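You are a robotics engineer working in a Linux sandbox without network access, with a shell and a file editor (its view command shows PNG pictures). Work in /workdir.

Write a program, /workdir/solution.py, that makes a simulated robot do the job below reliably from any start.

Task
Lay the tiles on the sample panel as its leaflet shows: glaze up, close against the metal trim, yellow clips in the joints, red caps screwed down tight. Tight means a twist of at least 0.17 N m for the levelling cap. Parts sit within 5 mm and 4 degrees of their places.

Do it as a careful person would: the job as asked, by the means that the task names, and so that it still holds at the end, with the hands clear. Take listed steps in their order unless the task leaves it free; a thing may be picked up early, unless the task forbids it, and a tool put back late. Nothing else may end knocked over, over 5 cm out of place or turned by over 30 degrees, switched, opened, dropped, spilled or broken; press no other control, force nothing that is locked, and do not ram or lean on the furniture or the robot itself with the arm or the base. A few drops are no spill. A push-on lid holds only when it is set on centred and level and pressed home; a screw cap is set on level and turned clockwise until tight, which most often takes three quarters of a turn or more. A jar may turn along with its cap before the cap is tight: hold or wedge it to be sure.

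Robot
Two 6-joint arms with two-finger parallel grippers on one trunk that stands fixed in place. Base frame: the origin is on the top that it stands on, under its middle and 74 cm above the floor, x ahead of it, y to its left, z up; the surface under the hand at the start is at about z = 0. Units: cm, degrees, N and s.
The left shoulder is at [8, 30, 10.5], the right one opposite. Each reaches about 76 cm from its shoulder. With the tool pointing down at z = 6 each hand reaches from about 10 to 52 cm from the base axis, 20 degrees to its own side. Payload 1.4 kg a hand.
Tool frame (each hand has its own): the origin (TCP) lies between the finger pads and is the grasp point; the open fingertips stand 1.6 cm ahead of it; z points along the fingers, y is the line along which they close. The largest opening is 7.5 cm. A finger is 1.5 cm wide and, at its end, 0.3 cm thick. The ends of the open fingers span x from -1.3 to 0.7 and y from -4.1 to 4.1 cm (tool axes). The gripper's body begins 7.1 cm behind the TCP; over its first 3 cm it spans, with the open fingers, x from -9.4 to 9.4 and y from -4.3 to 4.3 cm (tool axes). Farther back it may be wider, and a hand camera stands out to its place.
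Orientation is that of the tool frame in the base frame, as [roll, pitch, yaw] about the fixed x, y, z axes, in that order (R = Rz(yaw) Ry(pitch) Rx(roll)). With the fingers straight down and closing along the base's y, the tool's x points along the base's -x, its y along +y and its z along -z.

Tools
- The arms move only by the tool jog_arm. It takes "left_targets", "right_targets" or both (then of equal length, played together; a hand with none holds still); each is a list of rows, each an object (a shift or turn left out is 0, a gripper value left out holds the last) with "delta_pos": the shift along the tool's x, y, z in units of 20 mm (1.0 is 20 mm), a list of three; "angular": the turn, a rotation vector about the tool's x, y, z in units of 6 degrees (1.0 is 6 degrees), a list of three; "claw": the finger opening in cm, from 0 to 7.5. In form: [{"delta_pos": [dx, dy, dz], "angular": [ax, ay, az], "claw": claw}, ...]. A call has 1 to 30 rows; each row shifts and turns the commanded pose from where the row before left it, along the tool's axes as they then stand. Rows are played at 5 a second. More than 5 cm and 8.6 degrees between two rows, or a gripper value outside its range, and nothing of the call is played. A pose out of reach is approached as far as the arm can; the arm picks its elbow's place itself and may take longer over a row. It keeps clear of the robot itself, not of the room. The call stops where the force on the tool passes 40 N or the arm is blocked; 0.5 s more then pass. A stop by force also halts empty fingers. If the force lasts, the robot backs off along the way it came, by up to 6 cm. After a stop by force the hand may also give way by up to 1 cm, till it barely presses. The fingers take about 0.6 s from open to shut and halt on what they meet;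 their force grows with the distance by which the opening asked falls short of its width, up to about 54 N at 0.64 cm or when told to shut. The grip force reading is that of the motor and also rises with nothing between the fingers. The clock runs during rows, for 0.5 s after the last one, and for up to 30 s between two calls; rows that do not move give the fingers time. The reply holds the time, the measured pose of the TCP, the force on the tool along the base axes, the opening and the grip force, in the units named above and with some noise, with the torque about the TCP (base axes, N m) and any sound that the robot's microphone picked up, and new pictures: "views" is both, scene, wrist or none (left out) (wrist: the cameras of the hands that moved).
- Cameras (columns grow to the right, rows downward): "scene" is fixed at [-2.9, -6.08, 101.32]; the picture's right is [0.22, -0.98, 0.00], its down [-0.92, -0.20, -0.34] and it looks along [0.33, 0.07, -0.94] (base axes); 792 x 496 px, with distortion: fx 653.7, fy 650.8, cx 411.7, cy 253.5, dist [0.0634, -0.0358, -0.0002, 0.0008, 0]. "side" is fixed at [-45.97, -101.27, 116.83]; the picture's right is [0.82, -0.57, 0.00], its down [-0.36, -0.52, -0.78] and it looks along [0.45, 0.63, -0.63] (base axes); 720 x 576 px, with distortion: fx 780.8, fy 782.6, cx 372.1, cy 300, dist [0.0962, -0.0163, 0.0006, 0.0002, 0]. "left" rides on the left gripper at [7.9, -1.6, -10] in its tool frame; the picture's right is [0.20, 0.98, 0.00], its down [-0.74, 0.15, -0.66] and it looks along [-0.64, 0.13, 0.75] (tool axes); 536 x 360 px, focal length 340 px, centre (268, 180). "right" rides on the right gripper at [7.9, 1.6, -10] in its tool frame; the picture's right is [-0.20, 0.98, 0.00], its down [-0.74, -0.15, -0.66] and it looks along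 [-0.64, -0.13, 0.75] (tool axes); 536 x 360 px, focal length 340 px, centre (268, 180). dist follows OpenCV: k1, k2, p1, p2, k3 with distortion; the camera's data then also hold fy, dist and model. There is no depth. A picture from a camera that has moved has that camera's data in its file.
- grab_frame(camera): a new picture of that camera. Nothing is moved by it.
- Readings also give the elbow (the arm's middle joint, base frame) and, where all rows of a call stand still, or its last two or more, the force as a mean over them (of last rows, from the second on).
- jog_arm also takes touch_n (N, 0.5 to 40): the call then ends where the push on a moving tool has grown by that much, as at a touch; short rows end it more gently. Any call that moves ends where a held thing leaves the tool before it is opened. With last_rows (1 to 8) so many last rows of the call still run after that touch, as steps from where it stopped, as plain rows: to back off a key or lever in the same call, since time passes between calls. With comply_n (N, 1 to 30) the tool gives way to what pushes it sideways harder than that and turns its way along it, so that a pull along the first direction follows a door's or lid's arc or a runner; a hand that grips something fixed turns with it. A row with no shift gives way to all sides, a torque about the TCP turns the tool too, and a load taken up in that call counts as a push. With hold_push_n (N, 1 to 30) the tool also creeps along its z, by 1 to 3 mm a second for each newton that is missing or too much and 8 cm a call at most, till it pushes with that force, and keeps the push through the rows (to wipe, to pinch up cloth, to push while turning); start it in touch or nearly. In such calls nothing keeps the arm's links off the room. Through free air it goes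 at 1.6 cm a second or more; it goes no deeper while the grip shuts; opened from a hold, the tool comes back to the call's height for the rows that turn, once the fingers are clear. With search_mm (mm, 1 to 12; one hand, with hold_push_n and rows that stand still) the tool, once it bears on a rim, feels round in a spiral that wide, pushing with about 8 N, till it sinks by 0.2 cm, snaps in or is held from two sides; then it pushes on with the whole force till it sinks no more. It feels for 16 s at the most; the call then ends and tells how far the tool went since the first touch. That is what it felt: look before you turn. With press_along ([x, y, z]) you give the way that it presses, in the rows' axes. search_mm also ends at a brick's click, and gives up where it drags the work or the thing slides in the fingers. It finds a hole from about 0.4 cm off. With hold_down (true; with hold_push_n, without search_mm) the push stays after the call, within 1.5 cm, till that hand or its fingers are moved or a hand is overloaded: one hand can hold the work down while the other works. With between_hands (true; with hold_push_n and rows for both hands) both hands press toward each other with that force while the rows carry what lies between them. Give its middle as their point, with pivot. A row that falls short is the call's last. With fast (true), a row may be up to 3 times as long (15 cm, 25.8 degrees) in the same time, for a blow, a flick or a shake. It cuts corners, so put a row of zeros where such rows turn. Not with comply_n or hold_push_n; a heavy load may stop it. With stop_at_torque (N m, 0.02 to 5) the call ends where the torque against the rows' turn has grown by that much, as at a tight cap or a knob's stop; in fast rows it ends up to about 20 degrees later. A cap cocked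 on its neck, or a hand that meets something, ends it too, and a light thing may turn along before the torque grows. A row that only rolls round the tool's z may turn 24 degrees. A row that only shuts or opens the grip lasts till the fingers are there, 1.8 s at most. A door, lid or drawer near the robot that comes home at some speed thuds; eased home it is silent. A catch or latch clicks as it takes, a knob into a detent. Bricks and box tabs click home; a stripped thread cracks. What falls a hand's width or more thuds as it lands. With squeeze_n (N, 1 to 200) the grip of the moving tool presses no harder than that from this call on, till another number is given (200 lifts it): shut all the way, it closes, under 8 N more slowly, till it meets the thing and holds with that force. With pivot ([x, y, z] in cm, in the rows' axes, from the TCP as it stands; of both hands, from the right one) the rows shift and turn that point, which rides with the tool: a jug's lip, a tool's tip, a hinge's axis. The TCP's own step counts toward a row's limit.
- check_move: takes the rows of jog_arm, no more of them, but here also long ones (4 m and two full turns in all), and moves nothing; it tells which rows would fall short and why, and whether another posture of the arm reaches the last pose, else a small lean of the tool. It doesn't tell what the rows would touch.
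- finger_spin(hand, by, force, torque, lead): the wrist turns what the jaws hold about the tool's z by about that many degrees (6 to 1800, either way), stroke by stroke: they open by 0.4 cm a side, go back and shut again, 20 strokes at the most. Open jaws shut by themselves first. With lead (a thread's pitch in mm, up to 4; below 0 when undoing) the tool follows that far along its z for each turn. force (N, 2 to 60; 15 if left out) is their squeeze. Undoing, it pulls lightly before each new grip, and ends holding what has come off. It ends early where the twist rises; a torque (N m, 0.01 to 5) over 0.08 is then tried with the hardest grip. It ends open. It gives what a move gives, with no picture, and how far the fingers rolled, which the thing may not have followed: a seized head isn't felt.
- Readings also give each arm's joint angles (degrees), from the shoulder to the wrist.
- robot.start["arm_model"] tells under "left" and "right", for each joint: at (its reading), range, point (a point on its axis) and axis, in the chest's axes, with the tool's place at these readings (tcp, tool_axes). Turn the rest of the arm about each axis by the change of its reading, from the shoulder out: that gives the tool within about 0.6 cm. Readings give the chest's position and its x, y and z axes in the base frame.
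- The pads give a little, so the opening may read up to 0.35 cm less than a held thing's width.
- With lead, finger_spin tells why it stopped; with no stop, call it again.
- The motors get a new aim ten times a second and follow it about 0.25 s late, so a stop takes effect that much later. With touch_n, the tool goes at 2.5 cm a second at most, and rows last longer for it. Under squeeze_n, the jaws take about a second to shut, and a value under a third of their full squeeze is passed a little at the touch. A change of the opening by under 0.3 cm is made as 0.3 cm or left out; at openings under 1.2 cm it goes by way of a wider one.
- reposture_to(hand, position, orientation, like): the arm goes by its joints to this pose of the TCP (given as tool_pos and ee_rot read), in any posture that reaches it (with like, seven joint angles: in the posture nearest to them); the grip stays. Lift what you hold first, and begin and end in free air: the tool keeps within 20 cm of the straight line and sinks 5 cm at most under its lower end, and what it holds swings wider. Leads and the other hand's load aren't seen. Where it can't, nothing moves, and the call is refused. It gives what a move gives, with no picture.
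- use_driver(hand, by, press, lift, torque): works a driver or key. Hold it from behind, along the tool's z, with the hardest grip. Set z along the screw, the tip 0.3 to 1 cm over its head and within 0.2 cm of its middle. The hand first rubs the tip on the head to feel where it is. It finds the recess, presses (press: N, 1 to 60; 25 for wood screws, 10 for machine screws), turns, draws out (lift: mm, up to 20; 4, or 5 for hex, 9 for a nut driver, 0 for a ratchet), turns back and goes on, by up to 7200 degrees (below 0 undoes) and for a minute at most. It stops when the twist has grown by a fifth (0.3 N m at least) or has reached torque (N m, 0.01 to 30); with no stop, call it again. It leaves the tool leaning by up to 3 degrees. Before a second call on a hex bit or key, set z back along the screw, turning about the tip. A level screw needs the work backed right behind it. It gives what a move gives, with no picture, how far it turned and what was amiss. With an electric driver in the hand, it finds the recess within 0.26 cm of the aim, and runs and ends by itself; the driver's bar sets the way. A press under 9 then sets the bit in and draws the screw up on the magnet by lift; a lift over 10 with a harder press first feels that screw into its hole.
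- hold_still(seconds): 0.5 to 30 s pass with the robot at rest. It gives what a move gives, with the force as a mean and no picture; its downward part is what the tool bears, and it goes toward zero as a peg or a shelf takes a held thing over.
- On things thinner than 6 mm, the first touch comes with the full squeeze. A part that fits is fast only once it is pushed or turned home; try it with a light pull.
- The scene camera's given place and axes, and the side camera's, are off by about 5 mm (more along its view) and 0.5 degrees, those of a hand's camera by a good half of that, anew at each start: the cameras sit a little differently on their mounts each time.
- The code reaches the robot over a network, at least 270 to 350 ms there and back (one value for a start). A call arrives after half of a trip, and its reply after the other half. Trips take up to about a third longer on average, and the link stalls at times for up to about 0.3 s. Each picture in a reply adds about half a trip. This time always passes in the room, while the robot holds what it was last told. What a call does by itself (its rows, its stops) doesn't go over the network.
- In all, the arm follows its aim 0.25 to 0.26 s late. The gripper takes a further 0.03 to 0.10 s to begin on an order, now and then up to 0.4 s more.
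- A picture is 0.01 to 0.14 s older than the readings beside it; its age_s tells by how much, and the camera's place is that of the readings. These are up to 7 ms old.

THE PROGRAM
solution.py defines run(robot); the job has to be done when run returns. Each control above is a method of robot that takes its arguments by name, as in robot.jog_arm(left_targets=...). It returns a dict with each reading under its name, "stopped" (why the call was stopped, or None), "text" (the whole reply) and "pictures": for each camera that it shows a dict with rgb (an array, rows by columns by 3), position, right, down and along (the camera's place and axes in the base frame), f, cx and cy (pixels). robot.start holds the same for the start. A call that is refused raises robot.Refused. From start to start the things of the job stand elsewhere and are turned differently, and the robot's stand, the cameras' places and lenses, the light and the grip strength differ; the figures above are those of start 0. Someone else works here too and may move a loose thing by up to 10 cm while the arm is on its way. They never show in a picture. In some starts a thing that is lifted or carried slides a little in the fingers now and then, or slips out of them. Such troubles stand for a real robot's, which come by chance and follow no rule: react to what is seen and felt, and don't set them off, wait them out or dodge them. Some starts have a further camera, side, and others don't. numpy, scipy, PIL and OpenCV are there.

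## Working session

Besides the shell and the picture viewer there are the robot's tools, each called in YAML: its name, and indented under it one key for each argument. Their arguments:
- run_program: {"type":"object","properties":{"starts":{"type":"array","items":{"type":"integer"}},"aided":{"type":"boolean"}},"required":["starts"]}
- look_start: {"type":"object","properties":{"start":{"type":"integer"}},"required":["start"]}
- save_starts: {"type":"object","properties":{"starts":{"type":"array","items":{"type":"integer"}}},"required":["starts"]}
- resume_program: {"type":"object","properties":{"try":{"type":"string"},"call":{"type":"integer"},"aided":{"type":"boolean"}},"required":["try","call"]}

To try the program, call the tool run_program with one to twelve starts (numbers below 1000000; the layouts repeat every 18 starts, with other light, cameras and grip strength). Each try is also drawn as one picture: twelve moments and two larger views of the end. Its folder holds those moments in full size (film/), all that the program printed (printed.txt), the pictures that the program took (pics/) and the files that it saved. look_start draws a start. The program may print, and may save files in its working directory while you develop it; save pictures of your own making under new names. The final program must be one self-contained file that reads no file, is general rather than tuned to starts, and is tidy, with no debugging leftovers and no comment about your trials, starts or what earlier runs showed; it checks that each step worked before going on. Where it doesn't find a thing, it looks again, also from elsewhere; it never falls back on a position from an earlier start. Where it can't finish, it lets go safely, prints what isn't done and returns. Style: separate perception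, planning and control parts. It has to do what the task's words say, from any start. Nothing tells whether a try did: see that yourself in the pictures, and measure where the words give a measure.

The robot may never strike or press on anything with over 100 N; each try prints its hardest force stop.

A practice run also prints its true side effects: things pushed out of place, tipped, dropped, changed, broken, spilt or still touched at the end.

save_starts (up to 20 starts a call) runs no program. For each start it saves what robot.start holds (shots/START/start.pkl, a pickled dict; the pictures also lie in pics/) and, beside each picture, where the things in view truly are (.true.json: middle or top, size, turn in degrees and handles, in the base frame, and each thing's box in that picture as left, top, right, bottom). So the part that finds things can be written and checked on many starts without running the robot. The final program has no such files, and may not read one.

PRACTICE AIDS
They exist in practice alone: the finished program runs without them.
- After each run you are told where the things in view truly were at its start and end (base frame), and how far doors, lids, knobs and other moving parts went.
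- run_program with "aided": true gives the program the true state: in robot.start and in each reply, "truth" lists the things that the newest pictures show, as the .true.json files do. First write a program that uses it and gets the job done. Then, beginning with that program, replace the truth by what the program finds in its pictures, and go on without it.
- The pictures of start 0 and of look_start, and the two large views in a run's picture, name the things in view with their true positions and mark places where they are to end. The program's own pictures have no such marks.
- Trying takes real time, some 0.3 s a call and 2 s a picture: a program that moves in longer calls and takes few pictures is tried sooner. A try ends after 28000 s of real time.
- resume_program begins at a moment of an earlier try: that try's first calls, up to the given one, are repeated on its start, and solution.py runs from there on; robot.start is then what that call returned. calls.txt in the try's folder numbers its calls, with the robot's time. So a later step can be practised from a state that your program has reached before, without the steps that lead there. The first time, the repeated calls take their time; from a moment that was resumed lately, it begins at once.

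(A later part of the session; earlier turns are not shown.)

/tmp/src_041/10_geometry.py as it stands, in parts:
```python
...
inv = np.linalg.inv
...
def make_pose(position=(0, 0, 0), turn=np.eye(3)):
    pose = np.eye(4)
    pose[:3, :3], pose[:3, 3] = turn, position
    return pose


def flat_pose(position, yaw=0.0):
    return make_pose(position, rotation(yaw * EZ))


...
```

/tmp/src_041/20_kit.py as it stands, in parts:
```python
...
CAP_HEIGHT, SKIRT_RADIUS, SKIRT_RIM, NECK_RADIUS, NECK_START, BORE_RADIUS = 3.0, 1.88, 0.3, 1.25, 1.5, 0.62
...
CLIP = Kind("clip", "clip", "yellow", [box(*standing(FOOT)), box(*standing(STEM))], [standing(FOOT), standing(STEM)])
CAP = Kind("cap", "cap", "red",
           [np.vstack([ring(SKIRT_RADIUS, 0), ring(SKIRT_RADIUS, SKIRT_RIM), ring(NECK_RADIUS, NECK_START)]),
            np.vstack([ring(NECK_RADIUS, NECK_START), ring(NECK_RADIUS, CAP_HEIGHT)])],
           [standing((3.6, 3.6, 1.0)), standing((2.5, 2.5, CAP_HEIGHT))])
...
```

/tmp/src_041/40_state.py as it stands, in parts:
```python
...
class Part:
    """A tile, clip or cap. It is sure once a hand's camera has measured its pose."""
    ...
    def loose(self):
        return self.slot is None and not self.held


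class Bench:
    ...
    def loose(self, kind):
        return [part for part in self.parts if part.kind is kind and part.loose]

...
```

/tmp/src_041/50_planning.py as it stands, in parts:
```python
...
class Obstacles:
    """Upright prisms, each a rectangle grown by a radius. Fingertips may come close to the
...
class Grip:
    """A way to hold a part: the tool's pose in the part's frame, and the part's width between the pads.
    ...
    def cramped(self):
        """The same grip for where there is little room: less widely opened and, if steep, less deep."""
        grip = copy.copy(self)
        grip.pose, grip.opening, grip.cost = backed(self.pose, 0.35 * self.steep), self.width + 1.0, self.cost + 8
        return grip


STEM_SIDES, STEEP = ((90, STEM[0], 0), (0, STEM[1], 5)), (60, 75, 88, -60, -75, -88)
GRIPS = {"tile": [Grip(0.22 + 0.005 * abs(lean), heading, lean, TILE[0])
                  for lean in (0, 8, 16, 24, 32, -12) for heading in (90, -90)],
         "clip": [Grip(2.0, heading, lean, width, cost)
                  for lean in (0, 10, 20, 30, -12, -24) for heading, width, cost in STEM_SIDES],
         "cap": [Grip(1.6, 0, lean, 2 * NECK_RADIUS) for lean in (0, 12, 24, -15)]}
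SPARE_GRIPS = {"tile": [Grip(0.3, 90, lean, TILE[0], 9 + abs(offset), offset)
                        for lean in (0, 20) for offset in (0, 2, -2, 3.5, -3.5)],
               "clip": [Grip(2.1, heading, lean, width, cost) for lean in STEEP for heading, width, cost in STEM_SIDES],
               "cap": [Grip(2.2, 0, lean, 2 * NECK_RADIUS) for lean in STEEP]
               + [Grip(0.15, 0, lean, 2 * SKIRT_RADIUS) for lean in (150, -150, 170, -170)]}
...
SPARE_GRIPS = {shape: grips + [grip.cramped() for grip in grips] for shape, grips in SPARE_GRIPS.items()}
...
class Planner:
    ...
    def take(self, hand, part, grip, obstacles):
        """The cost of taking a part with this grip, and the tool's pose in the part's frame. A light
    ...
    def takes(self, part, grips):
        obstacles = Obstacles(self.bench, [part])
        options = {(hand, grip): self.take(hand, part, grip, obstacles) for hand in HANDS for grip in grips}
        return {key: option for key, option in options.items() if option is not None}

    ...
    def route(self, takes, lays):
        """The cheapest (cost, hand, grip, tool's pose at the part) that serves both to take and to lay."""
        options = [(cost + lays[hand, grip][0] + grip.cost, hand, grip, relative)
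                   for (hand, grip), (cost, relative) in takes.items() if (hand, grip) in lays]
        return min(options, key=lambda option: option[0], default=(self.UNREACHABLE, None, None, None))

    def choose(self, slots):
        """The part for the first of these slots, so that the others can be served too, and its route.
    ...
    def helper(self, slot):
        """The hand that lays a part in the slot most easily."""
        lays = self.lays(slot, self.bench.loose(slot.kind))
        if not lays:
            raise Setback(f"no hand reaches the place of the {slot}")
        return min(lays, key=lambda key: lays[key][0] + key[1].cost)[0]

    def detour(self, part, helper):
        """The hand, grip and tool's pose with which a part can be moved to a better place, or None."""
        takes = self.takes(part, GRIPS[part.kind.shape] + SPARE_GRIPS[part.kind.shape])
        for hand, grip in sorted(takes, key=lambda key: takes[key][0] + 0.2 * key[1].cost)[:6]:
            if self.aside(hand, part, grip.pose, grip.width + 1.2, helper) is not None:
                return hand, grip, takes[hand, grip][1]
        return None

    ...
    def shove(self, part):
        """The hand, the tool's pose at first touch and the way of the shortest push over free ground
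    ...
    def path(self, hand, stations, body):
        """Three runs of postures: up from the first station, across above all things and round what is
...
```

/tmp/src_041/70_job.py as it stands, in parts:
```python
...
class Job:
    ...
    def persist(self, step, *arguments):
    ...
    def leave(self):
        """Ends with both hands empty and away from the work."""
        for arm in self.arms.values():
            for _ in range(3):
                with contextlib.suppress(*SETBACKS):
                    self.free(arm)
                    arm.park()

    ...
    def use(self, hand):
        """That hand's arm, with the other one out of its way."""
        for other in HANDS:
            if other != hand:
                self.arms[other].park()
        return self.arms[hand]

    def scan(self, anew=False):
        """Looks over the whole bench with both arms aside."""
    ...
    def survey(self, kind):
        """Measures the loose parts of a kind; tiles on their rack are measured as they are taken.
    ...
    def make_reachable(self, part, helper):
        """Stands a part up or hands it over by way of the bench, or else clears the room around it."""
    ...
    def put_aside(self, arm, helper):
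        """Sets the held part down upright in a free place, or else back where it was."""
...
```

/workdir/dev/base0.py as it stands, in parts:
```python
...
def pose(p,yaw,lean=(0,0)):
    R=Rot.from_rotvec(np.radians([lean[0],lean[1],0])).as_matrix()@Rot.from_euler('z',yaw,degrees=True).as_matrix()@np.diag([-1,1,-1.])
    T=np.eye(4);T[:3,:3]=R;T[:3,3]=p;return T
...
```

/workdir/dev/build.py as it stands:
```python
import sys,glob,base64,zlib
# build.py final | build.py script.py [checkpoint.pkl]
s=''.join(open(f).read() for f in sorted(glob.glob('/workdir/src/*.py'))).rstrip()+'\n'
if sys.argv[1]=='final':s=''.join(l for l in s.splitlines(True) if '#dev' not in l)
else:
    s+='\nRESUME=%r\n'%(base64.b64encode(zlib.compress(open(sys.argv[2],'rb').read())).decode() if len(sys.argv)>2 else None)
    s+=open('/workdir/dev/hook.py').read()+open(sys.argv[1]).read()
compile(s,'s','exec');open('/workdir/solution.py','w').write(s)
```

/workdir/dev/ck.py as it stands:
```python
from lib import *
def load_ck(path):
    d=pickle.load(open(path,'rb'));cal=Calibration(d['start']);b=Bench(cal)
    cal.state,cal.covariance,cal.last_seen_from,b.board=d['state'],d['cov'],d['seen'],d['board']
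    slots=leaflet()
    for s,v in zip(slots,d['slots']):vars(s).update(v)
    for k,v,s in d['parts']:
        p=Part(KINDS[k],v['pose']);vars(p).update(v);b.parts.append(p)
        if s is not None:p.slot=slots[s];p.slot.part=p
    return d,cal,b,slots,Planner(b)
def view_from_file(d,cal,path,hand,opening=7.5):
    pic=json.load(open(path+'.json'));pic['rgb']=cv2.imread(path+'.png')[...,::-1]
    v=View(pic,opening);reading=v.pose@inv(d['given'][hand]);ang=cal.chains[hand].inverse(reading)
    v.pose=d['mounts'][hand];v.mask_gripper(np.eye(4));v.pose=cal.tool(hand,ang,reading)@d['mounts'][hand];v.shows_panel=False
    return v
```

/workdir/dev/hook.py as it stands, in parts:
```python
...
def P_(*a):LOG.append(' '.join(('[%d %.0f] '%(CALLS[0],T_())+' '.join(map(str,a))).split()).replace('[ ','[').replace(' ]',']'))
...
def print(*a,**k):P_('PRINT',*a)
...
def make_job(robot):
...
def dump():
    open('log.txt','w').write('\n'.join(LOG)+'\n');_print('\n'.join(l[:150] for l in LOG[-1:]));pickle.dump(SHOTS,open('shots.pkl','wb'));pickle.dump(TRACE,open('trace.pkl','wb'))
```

View /workdir/runs/042_start905122/film.png

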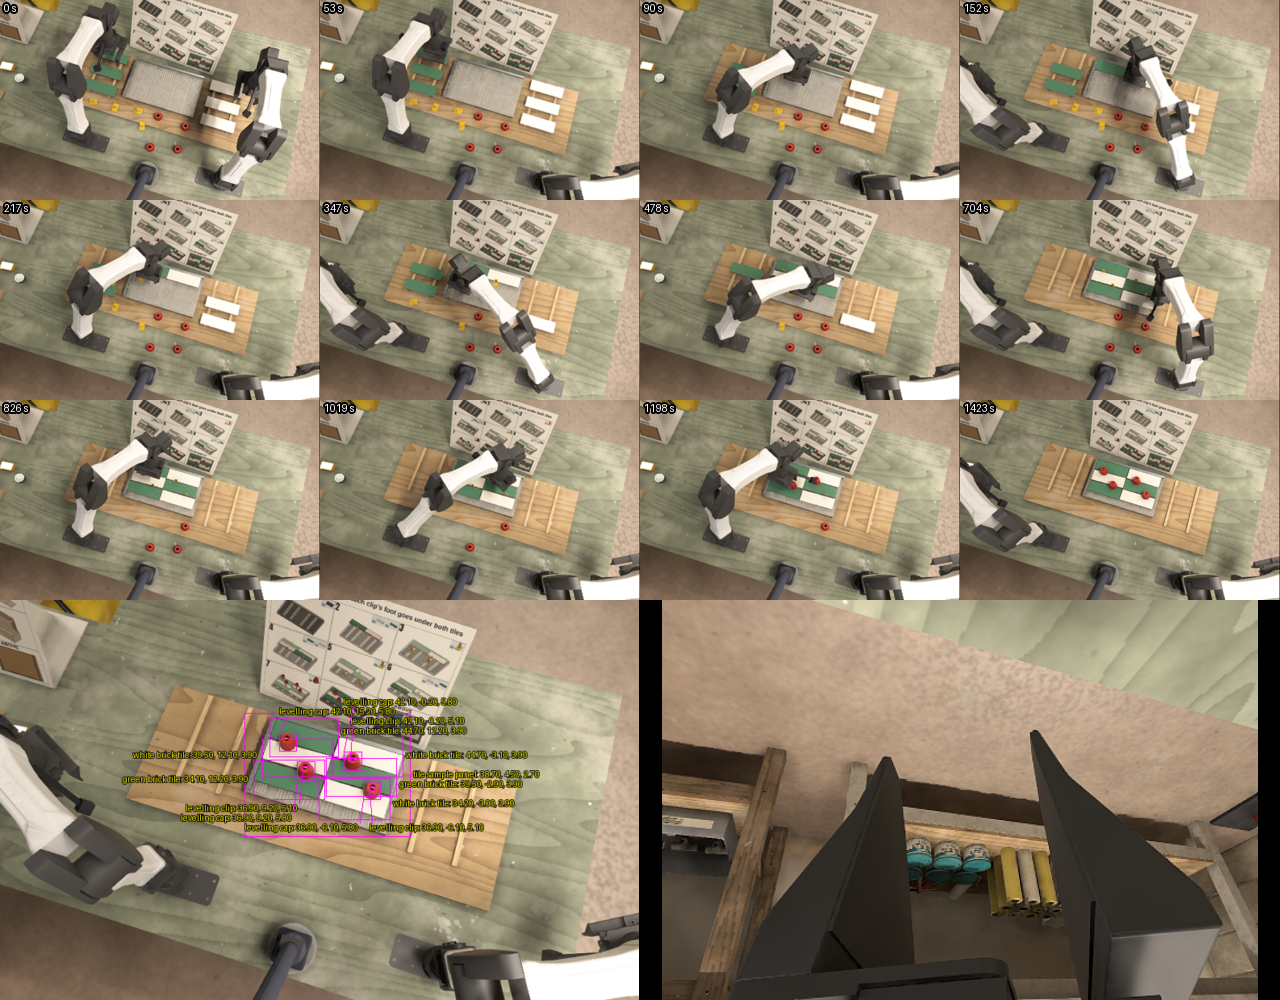

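View /workdir/runs/042_start1027/film.png

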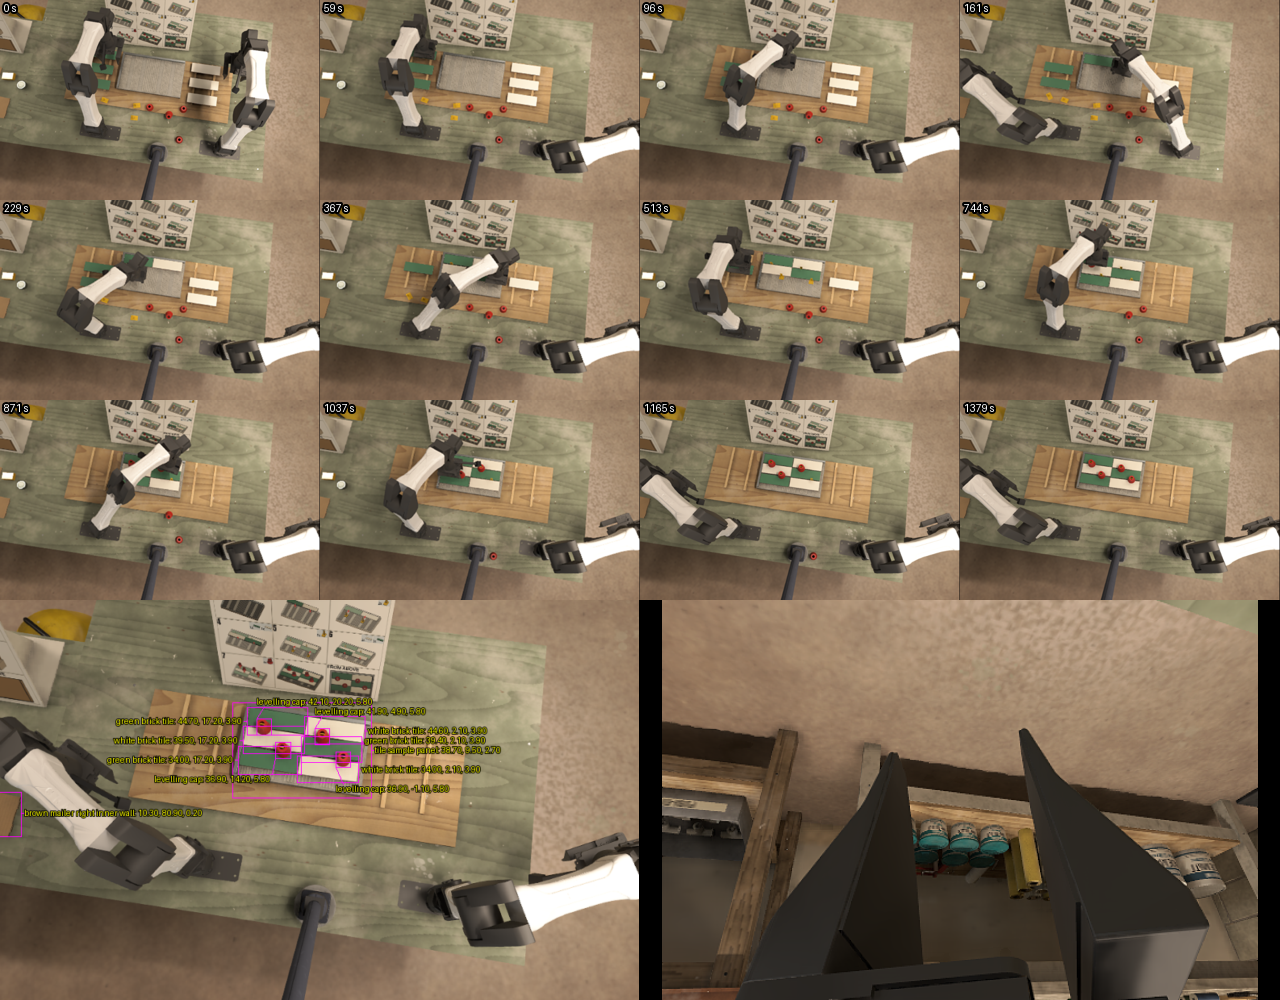

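```bash
cd /workdir; ls runs | grep -E "^03[3-9]" | tr '\n' ' '; cat > dev/yaws.py <<'EOF'
# yaws.py runs... : true yaws of clips and tiles while the caps are tightened
import pickle,sys,numpy as np
for run in sys.argv[1:]:
    tr=pickle.load(open('/workdir/runs/%s/trace.pkl'%run,'rb'));last=None;st={};print(run)
    for n,ctl,k,r,cm in tr:
        th=r.get('truth')
        if not th:continue
        if isinstance(th,dict):th=th.get('things',[])
        pn=[t for t in th if 'panel' in t['name']]
        if pn:P=np.array(pn[0]['centre'][:2]);py=pn[0]['yaw']
        for t in th:
            d=np.array(t['centre'][:2])-P
            if abs(d[1])>13 or d[0]<-7:continue
            if 'clip' in t['name'] and abs(t['centre'][2]-5.1)<.2:st['c%d%s'%(1+(d[0]<.7),'LR'[int(d[1]<0)])]=(t['yaw']-py+90)%180-90
            if 'brick' in t['name'] and abs(t['centre'][2]-3.9)<.2:st['t%d%s'%(1+(d[0]<3.3)+(d[0]<-2),'LR'[int(d[1]<0)])]=(t['yaw']-py+90)%180-90
        if len(st)==10:
            s=' | '.join(' '.join('%s %+.0f'%(a+c,st[a+c]) for a in('t1','c1','t2','c2','t3')) for c in 'LR')
            if s!=last:
                h='left' if 'left_targets' in k else 'right'
                print(n,s,' tw %.2f'%r[h+'_torque'][2] if h+'_torque' in r else '');last=s
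EOF
python dev/yaws.py $(ls runs | grep ^039 | head -2) | head -120
```

```text
033_start1008 033_start1010 034_start2 034_start20 034_start5 034_start6 034_start7 034_start9 035_start9 036_start6 037_start0 037_start10 037_start13 037_start14 037_start22 037_start27 037_start3 037_start8 038_start0 038_start10 038_start13 038_start14 038_start22 038_start27 038_start3 038_start8 039_start10 039_start11 039_start12 039_start13 039_start15 039_start16 039_start10
361 t1L +0 c1L +0 t2L +1 c2L +1 t3L +0 | t1R +0 c1R +0 t2R +1 c2R +0 t3R +0  tw 0.02
377 t1L +0 c1L +0 t2L +1 c2L +1 t3L +0 | t1R +0 c1R +0 t2R +1 c2R +0 t3R +1  tw -0.02
382 t1L +0 c1L +0 t2L +1 c2L +1 t3L +0 | t1R +0 c1R +0 t2R +1 c2R +0 t3R +0  tw 0.03
429 t1L +0 c1L +1 t2L +2 c2L +2 t3L +0 | t1R +0 c1R +0 t2R +1 c2R +0 t3R +0  tw 0.01
435 t1L +0 c1L +0 t2L +2 c2L +2 t3L +0 | t1R +0 c1R +0 t2R +1 c2R +0 t3R +0  tw 0.02
436 t1L +0 c1L -3 t2L +2 c2L +2 t3L +0 | t1R +0 c1R +0 t2R +1 c2R +0 t3R +0  tw 0.01
440 t1L +0 c1L -1 t2L +2 c2L +2 t3L +0 | t1R +0 c1R +0 t2R +1 c2R +0 t3R +0  tw 0.02
441 t1L +0 c1L -3 t2L +2 c2L +2 t3L +0 | t1R +0 c1R +0 t2R +1 c2R +0 t3R +0  tw 0.04
442 t1L +0 c1L -2 t2L +2 c2L +2 t3L +0 | t1R +0 c1R +0 t2R +1 c2R +0 t3R +0  tw 0.04
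445 t1L +0 c1L -3 t2L +2 c2L +2 t3L +0 | t1R +0 c1R +0 t2R +1 c2R +0 t3R +0  tw 0.00
446 t1L +0 c1L -2 t2L +2 c2L +2 t3L +0 | t1R +0 c1R +0 t2R +1 c2R +0 t3R +0  tw 0.03
449 t1L +0 c1L -3 t2L +1 c2L +2 t3L +0 | t1R +0 c1R +0 t2R +1 c2R +0 t3R +0  tw 0.06
450 t1L +0 c1L -2 t2L +1 c2L +2 t3L +0 | t1R +0 c1R +0 t2R +1 c2R +0 t3R +0  tw 0.03
452 t1L +0 c1L -1 t2L +2 c2L +2 t3L +0 | t1R +0 c1R +0 t2R +1 c2R +0 t3R +0  tw 0.03
453 t1L +0 c1L -3 t2L +2 c2L +2 t3L +0 | t1R +0 c1R +0 t2R +1 c2R +0 t3R +0  tw 0.03
456 t1L +0 c1L -2 t2L +2 c2L +2 t3L +0 | t1R +0 c1R +0 t2R +1 c2R +0 t3R +0  tw -0.02
457 t1L +0 c1L -3 t2L +1 c2L +2 t3L +0 | t1R +0 c1R +0 t2R +1 c2R +0 t3R +0  tw 0.07
458 t1L +0 c1L -2 t2L +1 c2L +2 t3L +0 | t1R +0 c1R +0 t2R +1 c2R +0 t3R +0  tw -0.01
461 t1L +0 c1L -3 t2L +2 c2L +2 t3L +0 | t1R +0 c1R +0 t2R +1 c2R +0 t3R +0  tw -0.03
462 t1L +0 c1L -3 t2L +1 c2L +2 t3L +0 | t1R +0 c1R +0 t2R +1 c2R +0 t3R +0  tw 0.07
464 t1L +0 c1L -4 t2L +1 c2L +2 t3L +0 | t1R +0 c1R +0 t2R +1 c2R +0 t3R +0  tw 0.15
465 t1L +0 c1L -4 t2L +0 c2L +1 t3L +0 | t1R +0 c1R +0 t2R +1 c2R +0 t3R +0  tw 0.23
491 t1L +0 c1L -3 t2L +0 c2L +1 t3L +0 | t1R +0 c1R +0 t2R +1 c2R +0 t3R +0  tw -0.01
496 t1L +0 c1L -3 t2L +0 c2L +1 t3L +0 | t1R +0 c1R -3 t2R +1 c2R +0 t3R +0  tw 0.08
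499 t1L +0 c1L -3 t2L +0 c2L +1 t3L +0 | t1R +0 c1R -1 t2R +1 c2R +0 t3R +0  tw 0.01
500 t1L +0 c1L -3 t2L +0 c2L +1 t3L +0 | t1R +0 c1R -3 t2R +1 c2R +0 t3R +0  tw 0.05
501 t1L +0 c1L -3 t2L +0 c2L +1 t3L +0 | t1R +0 c1R -2 t2R +1 c2R +0 t3R +0  tw 0.04
504 t1L +0 c1L -3 t2L +0 c2L +1 t3L +0 | t1R +0 c1R -3 t2R +1 c2R +0 t3R +0  tw 0.06
505 t1L +0 c1L -3 t2L +0 c2L +1 t3L +0 | t1R +0 c1R -1 t2R +1 c2R +0 t3R +0  tw 0.04
508 t1L +0 c1L -3 t2L +0 c2L +1 t3L +0 | t1R +0 c1R -3 t2R +1 c2R +0 t3R +0  tw 0.02
509 t1L +0 c1L -3 t2L +0 c2L +1 t3L +0 | t1R +0 c1R -2 t2R +1 c2R +0 t3R +0  tw 0.00
513 t1L +0 c1L -3 t2L +0 c2L +1 t3L +0 | t1R +0 c1R -3 t2R +1 c2R +0 t3R +0  tw 0.01
517 t1L +0 c1L -3 t2L +0 c2L +1 t3L +0 | t1R +0 c1R -1 t2R +1 c2R +0 t3R +0  tw -0.03
518 t1L +0 c1L -3 t2L +0 c2L +1 t3L +0 | t1R +0 c1R -3 t2R +1 c2R +0 t3R +0  tw 0.04
522 t1L +0 c1L -3 t2L +0 c2L +1 t3L +0 | t1R +0 c1R +0 t2R +1 c2R +0 t3R +0  tw -0.03
523 t1L +0 c1L -3 t2L +0 c2L +1 t3L +0 | t1R +0 c1R -2 t2R +2 c2R +1 t3R +0  tw -0.07
524 t1L +0 c1L -3 t2L +0 c2L +1 t3L +0 | t1R +0 c1R -3 t2R +1 c2R +1 t3R +0  tw 0.12
525 t1L +0 c1L -3 t2L +0 c2L +1 t3L +0 | t1R +0 c1R -4 t2R +1 c2R +1 t3R +0  tw 0.15
526 t1L +0 c1L -3 t2L +0 c2L +1 t3L +0 | t1R +0 c1R -4 t2R +1 c2R +0 t3R +0  tw 0.22
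527 t1L +0 c1L -3 t2L +0 c2L +1 t3L +0 | t1R +0 c1R -4 t2R +0 c2R +0 t3R +0  tw 0.31
535 t1L +0 c1L -3 t2L +0 c2L +1 t3L +0 | t1R +0 c1R -3 t2R +1 c2R +0 t3R +0  tw -0.05
536 t1L +0 c1L -3 t2L +0 c2L +1 t3L +0 | t1R +0 c1R -4 t2R +0 c2R +0 t3R +0  tw 0.22
537 t1L +0 c1L -3 t2L +0 c2L +1 t3L +0 | t1R +0 c1R -4 t2R -1 c2R +0 t3R +0  tw 0.47
538 t1L +0 c1L -3 t2L +0 c2L +1 t3L +0 | t1R +0 c1R -4 t2R +0 c2R +0 t3R +0  tw 0.13
557 t1L +0 c1L -3 t2L +1 c2L +1 t3L +0 | t1R +0 c1R -4 t2R +0 c2R +0 t3R +0  tw 0.01
559 t1L +0 c1L -3 t2L +1 c2L +2 t3L +0 | t1R +0 c1R -4 t2R +0 c2R +0 t3R +0  tw 0.04
564 t1L +0 c1L -3 t2L +1 c2L +1 t3L +0 | t1R +0 c1R -4 t2R +0 c2R +0 t3R +0  tw -0.02
565 t1L +0 c1L -3 t2L +1 c2L -3 t3L +0 | t1R +0 c1R -3 t2R +0 c2R +0 t3R +0  tw 0.02
570 t1L +0 c1L -3 t2L +1 c2L -2 t3L +0 | t1R +0 c1R -3 t2R +0 c2R +0 t3R +0  tw -0.01
571 t1L +0 c1L -3 t2L +1 c2L -3 t3L +0 | t1R +0 c1R -3 t2R +0 c2R +0 t3R +0  tw 0.07
574 t1L +0 c1L -3 t2L +1 c2L -2 t3L +0 | t1R +0 c1R -3 t2R +0 c2R +0 t3R +0  tw 0.01
575 t1L +0 c1L -3 t2L +1 c2L -3 t3L +0 | t1R +0 c1R -3 t2R +0 c2R +0 t3R +0  tw 0.01
576 t1L +0 c1L -3 t2L +1 c2L -2 t3L +0 | t1R +0 c1R -3 t2R +0 c2R +0 t3R +0  tw 0.04
579 t1L +0 c1L -3 t2L +1 c2L -3 t3L +0 | t1R +0 c1R -3 t2R +0 c2R +0 t3R +0  tw 0.03
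582 t1L +0 c1L -3 t2L +1 c2L -2 t3L +0 | t1R +0 c1R -3 t2R +0 c2R +0 t3R +0  tw 0.00
583 t1L +0 c1L -3 t2L +1 c2L -3 t3L +0 | t1R +0 c1R -3 t2R +0 c2R +0 t3R +0  tw 0.02
586 t1L +0 c1L -3 t2L +1 c2L -2 t3L +0 | t1R +0 c1R -3 t2R +0 c2R +0 t3R +0  tw 0.00
587 t1L +0 c1L -2 t2L +2 c2L -3 t3L +0 | t1R +0 c1R -3 t2R +0 c2R +0 t3R +0  tw 0.02
588 t1L +0 c1L -3 t2L +1 c2L -3 t3L +0 | t1R +0 c1R -3 t2R +0 c2R +0 t3R +0  tw 0.03
591 t1L +0 c1L -3 t2L +1 c2L -1 t3L +0 | t1R +0 c1R -3 t2R +0 c2R +0 t3R +0  tw -0.03
592 t1L +0 c1L -2 t2L +2 c2L -3 t3L +0 | t1R +0 c1R -3 t2R +0 c2R +0 t3R +0  tw -0.04
597 t1L +0 c1L -2 t2L +1 c2L -4 t3L +0 | t1R +0 c1R -3 t2R +0 c2R +0 t3R +0  tw 0.28
602 t1L +0 c1L -2 t2L +2 c2L -3 t3L +0 | t1R +0 c1R -3 t2R +0 c2R +0 t3R +0  tw -0.26
647 t1L +0 c1L -2 t2L +2 c2L -3 t3L +0 | t1R +0 c1R -3 t2R +0 c2R -3 t3R -1  tw 0.06
650 t1L +0 c1L -2 t2L +2 c2L -3 t3L +0 | t1R +0 c1R -3 t2R +0 c2R -2 t3R -1  tw -0.01
651 t1L +0 c1L -2 t2L +2 c2L -3 t3L +0 | t1R +0 c1R -3 t2R +0 c2R -3 t3R -1  tw 0.02
654 t1L +0 c1L -2 t2L +2 c2L -3 t3L +0 | t1R +0 c1R -3 t2R +0 c2R -2 t3R -1  tw 0.00
655 t1L +0 c1L -2 t2L +2 c2L -3 t3L +0 | t1R +0 c1R -3 t2R +0 c2R -3 t3R -1  tw 0.04
662 t1L +0 c1L -2 t2L +2 c2L -3 t3L +0 | t1R +0 c1R -3 t2R +0 c2R -2 t3R -1  tw 0.02
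663 t1L +0 c1L -2 t2L +2 c2L -3 t3L +0 | t1R +0 c1R -3 t2R +0 c2R -3 t3R -1  tw 0.02
666 t1L +0 c1L -2 t2L +2 c2L -3 t3L +0 | t1R +0 c1R -3 t2R +0 c2R +1 t3R -1  tw -0.03
667 t1L +0 c1L -2 t2L +2 c2L -3 t3L +0 | t1R +0 c1R -3 t2R +0 c2R -3 t3R -1  tw 0.06
668 t1L +0 c1L -2 t2L +2 c2L -3 t3L +0 | t1R +0 c1R -3 t2R +0 c2R -2 t3R -1  tw 0.03
671 t1L +0 c1L -2 t2L +2 c2L -3 t3L +0 | t1R +0 c1R -3 t2R +0 c2R -1 t3R -1  tw 0.01
672 t1L +0 c1L -2 t2L +2 c2L -3 t3L +0 | t1R +0 c1R -3 t2R +0 c2R -3 t3R -1  tw -0.01
675 t1L +0 c1L -2 t2L +2 c2L -3 t3L +0 | t1R +0 c1R -3 t2R +0 c2R -4 t3R -2  tw 0.16
681 t1L +0 c1L -2 t2L +2 c2L -3 t3L +0 | t1R +1 c1R -1 t2R +2 c2R -2 t3R +0  tw -0.18
039_start11
368 t1L +0 c1L +1 t2L +1 c2L +0 t3L +0 | t1R +0 c1R +0 t2R +1 c2R +0 t3R +0  tw 0.04
391 t1L +0 c1L +1 t2L +1 c2L +0 t3L +0 | t1R +0 c1R +0 t2R +1 c2R +0 t3R +1  tw -0.01
404 t1L +0 c1L +1 t2L +1 c2L +0 t3L +0 | t1R +0 c1R +0 t2R +1 c2R +0 t3R +0  tw -0.01
435 t1L +0 c1L +0 t2L +1 c2L +1 t3L +0 | t1R +0 c1R +0 t2R +1 c2R +0 t3R +0  tw 0.05
442 t1L +0 c1L -3 t2L +1 c2L +1 t3L +0 | t1R +0 c1R +0 t2R +1 c2R +0 t3R +0  tw 0.08
443 t1L +0 c1L -2 t2L +1 c2L +1 t3L +0 | t1R +0 c1R +0 t2R +1 c2R +0 t3R +0  tw -0.03
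446 t1L +0 c1L -1 t2L +1 c2L +1 t3L +0 | t1R +0 c1R +0 t2R +1 c2R +0 t3R +0  tw -0.01
447 t1L +0 c1L -3 t2L +1 c2L +1 t3L +0 | t1R +0 c1R +0 t2R +1 c2R +0 t3R +0  tw 0.01
450 t1L +0 c1L -1 t2L +1 c2L +1 t3L +0 | t1R +0 c1R +0 t2R +1 c2R +0 t3R +0  tw 0.00
451 t1L +0 c1L -3 t2L +1 c2L +1 t3L +0 | t1R +0 c1R +0 t2R +1 c2R +0 t3R +0  tw 0.07
455 t1L +0 c1L -2 t2L +1 c2L +1 t3L +0 | t1R +0 c1R +0 t2R +1 c2R +0 t3R +0  tw -0.01
456 t1L +0 c1L -3 t2L +1 c2L +1 t3L +0 | t1R +0 c1R +0 t2R +1 c2R +0 t3R +0  tw 0.03
457 t1L +0 c1L -2 t2L +1 c2L +1 t3L +0 | t1R +0 c1R +0 t2R +1 c2R +0 t3R +0  tw 0.05
460 t1L +0 c1L -1 t2L +1 c2L +1 t3L +0 | t1R +0 c1R +0 t2R +1 c2R +0 t3R +0  tw 0.01
461 t1L +0 c1L -3 t2L +1 c2L +1 t3L +0 | t1R +0 c1R +0 t2R +1 c2R +0 t3R +0  tw 0.01
464 t1L +0 c1L +0 t2L +1 c2L +1 t3L +0 | t1R +0 c1R +0 t2R +1 c2R +0 t3R +0  tw -0.02
465 t1L +0 c1L -3 t2L +1 c2L +1 t3L +0 | t1R +0 c1R +0 t2R +1 c2R +0 t3R +0  tw 0.07
466 t1L +0 c1L -1 t2L +1 c2L +1 t3L +0 | t1R +0 c1R +0 t2R +1 c2R +0 t3R +0  tw 0.04
470 t1L +0 c1L -3 t2L +1 c2L +1 t3L +0 | t1R +0 c1R +0 t2R +1 c2R +0 t3R +0  tw -0.07
471 t1L +0 c1L -3 t2L +0 c2L +1 t3L +0 | t1R +0 c1R +0 t2R +1 c2R +0 t3R +0  tw 0.10
473 t1L +0 c1L -4 t2L +0 c2L +1 t3L +0 | t1R +0 c1R +0 t2R +1 c2R +0 t3R +0  tw 0.17
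476 t1L +0 c1L -4 t2L +0 c2L +0 t3L +0 | t1R +0 c1R +0 t2R +1 c2R +0 t3R +0  tw 0.26
514 t1L +0 c1L -3 t2L +0 c2L +0 t3L +0 | t1R +0 c1R +0 t2R +1 c2R +0 t3R +0  tw -0.01
521 t1L +0 c1L -3 t2L +0 c2L +0 t3L +0 | t1R +0 c1R -3 t2R +1 c2R +0 t3R +0  tw 0.05
522 t1L +0 c1L -3 t2L +0 c2L +0 t3L +0 | t1R +0 c1R -1 t2R +1 c2R +0 t3R +0  tw 0.01
525 t1L +0 c1L -3 t2L +0 c2L +0 t3L +0 | t1R +0 c1R +0 t2R +1 c2R +0 t3R +0  tw -0.01
526 t1L +0 c1L -3 t2L +0 c2L +0 t3L +0 | t1R +0 c1R -3 t2R +1 c2R +0 t3R +0  tw 0.02
527 t1L +0 c1L -3 t2L +0 c2L +0 t3L +0 | t1R +0 c1R -2 t2R +1 c2R +0 t3R +0  tw -0.01
529 t1L +0 c1L -3 t2L +0 c2L +0 t3L +0 | t1R +0 c1R -1 t2R +1 c2R +0 t3R +0  tw -0.01
530 t1L +0 c1L -3 t2L +0 c2L +0 t3L +0 | t1R +0 c1R -3 t2R +1 c2R +0 t3R +0  tw 0.01
533 t1L +0 c1L -3 t2L +0 c2L +0 t3L +0 | t1R +0 c1R -2 t2R +1 c2R +1 t3R +0  tw 0.00
534 t1L +0 c1L -3 t2L +0 c2L +0 t3L +0 | t1R +0 c1R -3 t2R +1 c2R +1 t3R +0  tw 0.07
535 t1L +0 c1L -3 t2L +0 c2L +0 t3L +0 | t1R +0 c1R -1 t2R +1 c2R +1 t3R +0  tw 0.02
538 t1L +0 c1L -3 t2L +0 c2L +0 t3L +0 | t1R +0 c1R -3 t2R +1 c2R +1 t3R +0  tw 0.07
542 t1L +0 c1L -3 t2L +0 c2L +0 t3L +0 | t1R +0 c1R -2 t2R +1 c2R +1 t3R +0  tw 0.01
543 t1L +0 c1L -3 t2L +0 c2L +0 t3L +0 | t1R +0 c1R -3 t2R +1 c2R +1 t3R +0  tw 0.06
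544 t1L +0 c1L -3 t2L +0 c2L +0 t3L +0 | t1R +0 c1R -2 t2R +1 c2R +1 t3R +0  tw -0.01
547 t1L +0 c1L -3 t2L +0 c2L +0 t3L +0 | t1R +0 c1R -3 t2R +1 c2R +1 t3R +0  tw 0.05
548 t1L +0 c1L -3 t2L +0 c2L +0 t3L +0 | t1R +0 c1R -2 t2R +1 c2R +1 t3R +0  tw -0.02
552 t1L +0 c1L -3 t2L +0 c2L +0 t3L +0 | t1R +0 c1R -3 t2R +1 c2R +0 t3R +0  tw -0.06
553 t1L +0 c1L -3 t2L +0 c2L +0 t3L +0 | t1R +0 c1R -3 t2R +0 c2R +0 t3R +0  tw 0.08
```

```bash
cd /workdir; ls runs/039_start10/ck_* | tail -4; cat dev/lib.py | head -20; cat > dev/t_post.py <<'EOF'
import sys,time
from ck import *
d,cal,b,slots,pl=load_ck(sys.argv[1])
slot=[s for s in slots if s.part is None][0];part=b.loose(CAP)[0];print(slot,len(b.loose(CAP)))
lays=pl.lays(slot,[part]);helper=pl.helper(slot)
ys=np.arange(16,-20.1,-2)
print('    ',' '.join('%3d'%y for y in ys))
for x in (10,8,6,4,2,0,-2):
    row=[]
    for y in ys:
        if np.hypot(x,y)<6.3:row.append('  o');continue
        part.pose=make_pose((x,y,0.));part.sure=True
        if pl.route(pl.takes(part,GRIPS['cap']),lays)[1]:row.append('  .')
        elif pl.detour(part,helper):row.append('  d')
        elif pl.shove(part):row.append('  s')
        else:row.append('  X')
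    print('%4d'%x,' '.join(row),flush=True)
EOF
cd dev; f=$(ls ../runs/039_start10/ck_* | tail -2 | head -1); time timeout 550 python t_post.py $f
```

```text
runs/039_start10/ck_473.pkl
runs/039_start10/ck_542.pkl
runs/039_start10/ck_606.pkl
runs/039_start10/ck_685.pkl
import glob,pickle,json,os
for _f in sorted(glob.glob('/workdir/src/*.py')): exec(compile(open(_f).read(),_f,'exec'))
np.set_printoptions(precision=2,suppress=True,linewidth=200)
def pics(run):
    L=pickle.load(open(run+'/log.pkl','rb'))
    return L[0][2],[(h,c,r,r['pictures'][h]) for h,c,r in L if h!='start' and h in r.get('pictures',{})]
def overlay(view,items,sc=2,crop=None,flip=True):
    im=cv2.resize(np.clip(view.rgb[...,::-1],0,255).astype(np.uint8),None,fx=sc,fy=sc,interpolation=cv2.INTER_CUBIC)
    m=cv2.resize(view.free,None,fx=sc,fy=sc)<.5;im[m,0]=np.minimum(im[m,0].astype(int)+30,255)
    for edges,pose in items:
        for P,D,cue in edges(view,pose):
            for a in view.project(apply(pose,P)):
                if 0<a[0]<536 and 0<a[1]<360 and view.free[int(a[1]),int(a[0])]:cv2.circle(im,tuple(((a*sc-.5)*16).astype(int)),12,(255,255,0),-1,cv2.LINE_AA,4)
    if crop is not None:
        c=view.project(crop[0])*sc;im=cv2.getRectSubPix(im,(int(crop[1]*sc),int(crop[1]*sc)),(float(c[0]),float(c[1])))
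    return np.ascontiguousarray(im[::-1,::-1]) if flip else im
def tiled(ims,cols,f='/workdir/dev/m.png'):
    ims=list(ims)
    while len(ims)%cols: ims.append(np.zeros_like(ims[0]))
    cv2.imwrite(f,np.vstack([np.hstack(ims[i:i+cols]) for i in range(0,len(ims),cols)]))
cap of row 2, right 1
      16  14  12  10   8   6   4   2   0  -2  -4  -6  -8 -10 -12 -14 -16 -18 -20
  10   .   .   .   .   .   .   .   .   .   .   .   .   .   .   .   .   .   .   X
   8   .   .   .   .   .   .   .   .   .   .   .   .   .   .   .   .   .   .   X
   6   .   .   .   .   .   .   X   X   o   X   X   .   .   .   .   .   .   .   X
   4   .   .   .   .   .   X   o   o   o   o   o   X   .   .   .   .   .   X   X
   2   .   .   .   .   .   X   o   o   o   o   o   X   .   .   .   .   .   X   X
   0   .   .   .   .   .   o   o   o   o   o   o   o   .   .   .   .   .   .   X
  -2   .   .   .   .   .   X   o   o   o   o   o   X   .   .   .   .   .   .   .
real	3m16.452s
user	3m15.289s
sys	0m0.195s
```

```bash
cd /workdir; ls runs/042_start1027/pics | grep png | awk -F_ '$1>=520 && $1<=612' | tr '\n' ' '; python - <<'EOF'
import cv2,glob,numpy as np
fs=[f for f in sorted(glob.glob('/workdir/runs/042_start1027/pics/*.png')) if 585<=int(f.split('/')[-1][:3])<=615][:12]
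ims=[]
for f in fs:
    im=cv2.resize(cv2.imread(f),(400,260));cv2.putText(im,f.split('/')[-1][:-4],(4,16),0,.55,(0,255,255),2);ims.append(im)
while len(ims)%3:ims.append(ims[0]*0)
cv2.imwrite('/tmp/m.png',np.vstack([np.hstack(ims[i:i+3]) for i in range(0,len(ims),3)]))
EOF
```

```text
525_scene.png 527_right.png 530_left.png 535_left.png 537_left.png 547_left.png 586_left.png 593_scene.png 595_right.png 600_scene.png 602_right.png 604_right.png 609_right.png 611_right.png 
```

View /tmp/m.png

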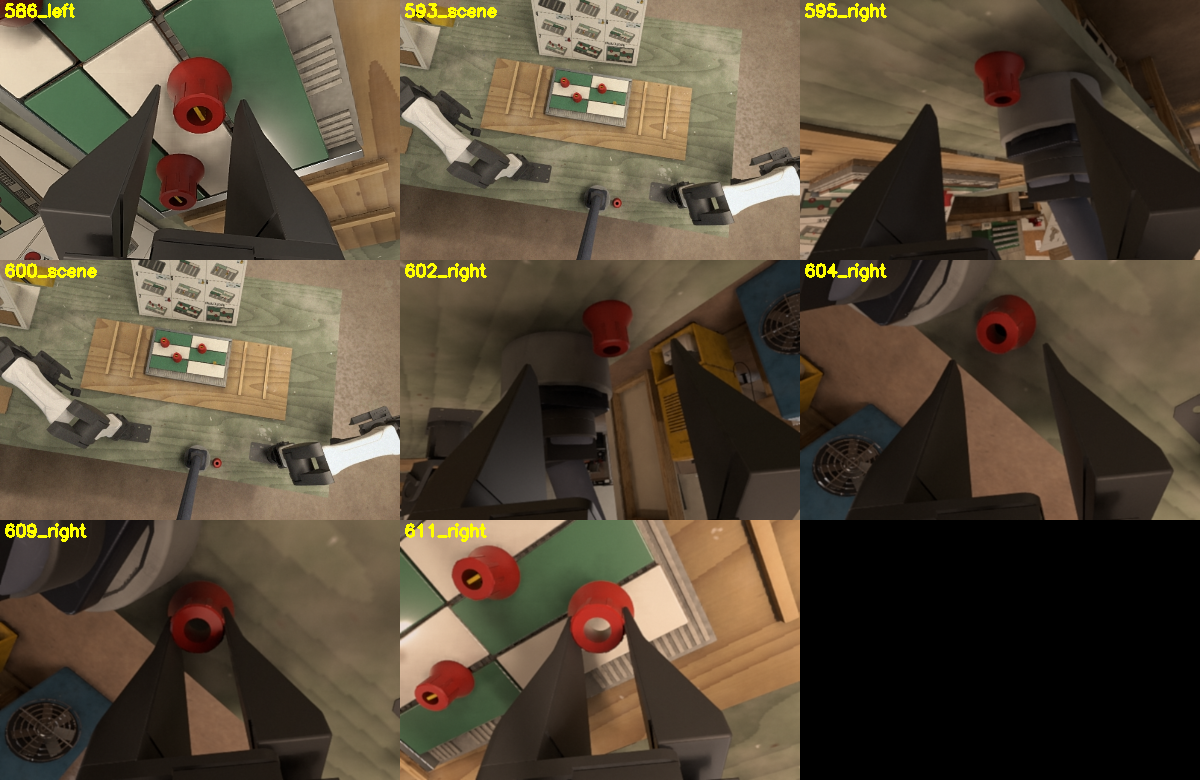

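```bash
cd /workdir/dev; cat > t_post.py <<'EOF'
import sys,time
from ck import *
import lib
d,cal,b,slots,pl=load_ck(sys.argv[1]);kind={'cap':CAP,'clip':CLIP}[sys.argv[2]];more=int(sys.argv[3])
slot=[s for s in slots if s.part is None and s.kind is kind][0];part=b.loose(kind)[0]
b.parts=[p for p in b.parts if p is part or not p.loose or p.kind.shape=='tile']
if more:
    new={'cap':[Grip(1.6,0,l,2*NECK_RADIUS) for l in (36,-27,-38)],'clip':[Grip(2.0,h,l,w,c) for l in (39,-36) for h,w,c in STEM_SIDES]}[kind.shape]
    SPARE_GRIPS[kind.shape]+=new+[g.cramped() for g in new+GRIPS[kind.shape]]
lays=pl.lays(slot,[part]);helper=pl.helper(slot);rng=np.random.default_rng(0)
ys=np.arange(8,-37,-2) if kind is CAP else np.arange(46,3,-2)
print(slot,[c.base.round(1) for c in cal.chains.values()]);print('    ',' '.join('%3d'%y for y in ys))
for x in (16,14,12,10,8,6,4,2,0):
    row=[]
    for y in ys:
        yaw=rng.uniform(0,6.28)
        plate=any(-6-1.5<x-c.base[0]<4.5+1.5 and abs(y-c.base[1])<11+.5 for c in cal.chains.values())
        if np.hypot(x,y)<6.3 or plate:row.append('  o');continue
        part.pose=flat_pose((x,y,0.),yaw);part.sure=True
        if pl.route(pl.takes(part,GRIPS[kind.shape]),lays)[1]:row.append('  .')
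        elif pl.detour(part,helper):row.append('  d')
        else:row.append('  X')
    print('%4d'%x,' '.join(row),flush=True)
EOF
ls ../runs/039_start10/ck_* | tr '\n' ' '; c=$(ls ../runs/039_start10/ck_* | sed -n 3p)
(timeout 500 python t_post.py ../runs/039_start10/ck_606.pkl cap 0; timeout 300 python t_post.py ../runs/039_start10/ck_606.pkl cap 1) > /tmp/a.txt 2>&1 &
(timeout 500 python t_post.py $c clip 0;timeout 300 python t_post.py $c clip 1) > /tmp/b.txt 2>&1; wait; cat /tmp/a.txt /tmp/b.txt
```

```text
../runs/039_start10/ck_016.pkl ../runs/039_start10/ck_051.pkl ../runs/039_start10/ck_102.pkl ../runs/039_start10/ck_137.pkl ../runs/039_start10/ck_162.pkl ../runs/039_start10/ck_201.pkl ../runs/039_start10/ck_241.pkl ../runs/039_start10/ck_266.pkl ../runs/039_start10/ck_293.pkl ../runs/039_start10/ck_310.pkl ../runs/039_start10/ck_312.pkl ../runs/039_start10/ck_348.pkl ../runs/039_start10/ck_393.pkl ../runs/039_start10/ck_473.pkl ../runs/039_start10/ck_542.pkl ../runs/039_start10/ck_606.pkl ../runs/039_start10/ck_685.pkl cap of row 2, right [array([ 6. , 30. ,  6.4]), array([  6. , -30. ,   6.4])]
       8   6   4   2   0  -2  -4  -6  -8 -10 -12 -14 -16 -18 -20 -22 -24 -26 -28 -30 -32 -34 -36
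  16   .   .   .   .   .   .   .   .   .   .   .   .   .   .   .   .   .   .   .   .   .   .   .
  14   .   .   .   .   .   .   .   .   .   .   .   .   .   .   .   .   .   X   X   X   X   .   .
  12   .   .   .   .   .   .   .   .   .   .   .   .   .   .   .   .   X   X   X   X   X   X   X
  10   .   .   .   .   .   .   .   .   .   .   .   .   .   .   o   o   o   o   o   o   o   o   o
   8   .   .   .   .   .   .   .   .   .   .   .   .   .   X   o   o   o   o   o   o   o   o   o
   6   .   .   X   X   o   X   X   .   .   .   .   .   .   X   o   o   o   o   o   o   o   o   o
   4   .   X   o   o   o   o   o   X   .   .   .   .   .   X   o   o   o   o   o   o   o   o   o
   2   .   X   o   o   o   o   o   X   .   .   .   .   .   X   o   o   o   o   o   o   o   o   o
   0   .   o   o   o   o   o   o   o   .   .   .   .   .   .   o   o   o   o   o   o   o   o   o
cap of row 2, right [array([ 6. , 30. ,  6.4]), array([  6. , -30. ,   6.4])]
       8   6   4   2   0  -2  -4  -6  -8 -10 -12 -14 -16 -18 -20 -22 -24 -26 -28 -30 -32 -34 -36
  16   .   .   .   .   .   .   .   .   .   .   .   .   .   .   .   .   .   .   .   .   .   .   .
  14   .   .   .   .   .   .   .   .   .   .   .   .   .   .   .   .   .   d   d   d   d   .   .
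  12   .   .   .   .   .   .   .   .   .   .   .   .   .   .   .   .   d   X   X   X   X   X   d
  10   .   .   .   .   .   .   .   .   .   .   .   .   .   .   o   o   o   o   o   o   o   o   o
   8   .   .   .   .   .   .   .   .   .   .   .   .   .   X   o   o   o   o   o   o   o   o   o
   6   .   .   d   d   o   d   d   .   .   .   .   .   .   X   o   o   o   o   o   o   o   o   o
   4   .   d   o   o   o   o   o   d   .   .   .   .   .   X   o   o   o   o   o   o   o   o   o
   2   .   X   o   o   o   o   o   X   .   .   .   .   .   X   o   o   o   o   o   o   o   o   o
   0   .   o   o   o   o   o   o   o   .   .   .   .   .   .   o   o   o   o   o   o   o   o   o
clip of row 1, left [array([ 6. , 30. ,  6.4]), array([  6. , -30. ,   6.4])]
      46  44  42  40  38  36  34  32  30  28  26  24  22  20  18  16  14  12  10   8   6   4
  16   .   .   .   .   .   .   .   .   .   .   .   .   .   .   .   .   .   .   .   .   .   .
  14   .   .   .   .   .   .   .   .   .   .   .   .   .   .   .   .   .   .   .   .   .   .
  12   .   .   .   .   .   .   X   X   X   X   X   .   .   .   .   .   .   .   .   .   .   .
  10   .   .   .   o   o   o   o   o   o   o   o   o   o   o   .   .   .   .   .   .   .   .
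   8   .   .   .   o   o   o   o   o   o   o   o   o   o   o   .   .   .   .   .   .   .   .
   6   .   .   .   o   o   o   o   o   o   o   o   o   o   o   .   .   .   .   .   .   .   .
   4   .   .   .   o   o   o   o   o   o   o   o   o   o   o   .   .   .   .   .   .   .   o
   2   .   .   .   o   o   o   o   o   o   o   o   o   o   o   .   .   .   .   .   .   .   o
   0   .   .   .   o   o   o   o   o   o   o   o   o   o   o   .   .   .   .   .   .   o   o
clip of row 1, left [array([ 6. , 30. ,  6.4]), array([  6. , -30. ,   6.4])]
      46  44  42  40  38  36  34  32  30  28  26  24  22  20  18  16  14  12  10   8   6   4
  16   .   .   .   .   .   .   .   .   .   .   .   .   .   .   .   .   .   .   .   .   .   .
  14   .   .   .   .   .   .   .   .   .   .   .   .   .   .   .   .   .   .   .   .   .   .
  12   .   .   .   .   .   .   X   X   X   X   d   .   .   .   .   .   .   .   .   .   .   .
  10   .   .   .   o   o   o   o   o   o   o   o   o   o   o   .   .   .   .   .   .   .   .
   8   .   .   .   o   o   o   o   o   o   o   o   o   o   o   .   .   .   .   .   .   .   .
   6   .   .   .   o   o   o   o   o   o   o   o   o   o   o   .   .   .   .   .   .   .   .
   4   .   .   .   o   o   o   o   o   o   o   o   o   o   o   .   .   .   .   .   .   .   o
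   2   .   .   .   o   o   o   o   o   o   o   o   o   o   o   .   .   .   .   .   .   .   o
   0   .   .   .   o   o   o   o   o   o   o   o   o   o   o   .   .   .   .   .   .   o   o
```

```bash
cd /workdir; cat > /tmp/e.py <<'EOF'
import sys
sys.path.insert(0,'/workdir/dev'); from ed import rep
rep('''               + [Grip(0.15, 0, lean, 2 * SKIRT_RADIUS) for lean in (150, -150, 170, -170)]}''',
'''               + [Grip(1.6, 0, lean, 2 * NECK_RADIUS) for lean in (36, -27, -38)]
               + [Grip(0.15, 0, lean, 2 * SKIRT_RADIUS) for lean in (150, -150, 170, -170)]}''')
EOF
python /tmp/e.py; cat > dev/x9.py <<'EOF'


# practice only: sets the last cap down beside the post and the arm's foot, then fetches it from there
def run(robot):
    job=make_job(robot)
    try:
        try:
            pl,b=job.planner,job.bench;slot=job.slots[-1]
            for spot in ((4.2,-6.0),(14,-30),(5.9,4.2)):
                job.survey(CAP);part=b.loose(CAP)[0];opts=[];takes=pl.takes(part,GRIPS['cap']+SPARE_GRIPS['cap'][6:9])
                there=Part(CAP,make_pose((*spot,0.)));ob=Obstacles(b,[part])
                for (h,g),(c,rel) in takes.items():
                    o=pl.take(h,there,g,ob)
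                    if o:opts.append((c+o[0],h,g,rel,o[1]))
                if not opts:P_('no way to',spot);continue
                _,h,g,rel,rel2=min(opts,key=lambda o:o[0]);arm=job.take(job.use(h),part,g,rel)
                keep=pl.aside;pl.aside=lambda *a:there.pose@rel2@inv(g.pose);job.put_aside(arm,h);pl.aside=keep
                job.scan();job.survey(CAP);part=b.loose(CAP)[0]
                P_('direct',pl.choose([slot])[1]);job.persist(lambda:(job.survey(CAP),job.make_reachable(b.loose(CAP)[0],pl.helper(slot))))
            job.persist(job.fill_all,job.slots)
        except Setback as s:print('Giving up',s)
        job.leave();print('done',sum(s.done for s in job.slots))
    except Exception:P_(traceback.format_exc())
    dump()
EOF
python dev/build.py dev/x9.py runs/039_start10/ck_606.pkl
```

```text
(no output)
```

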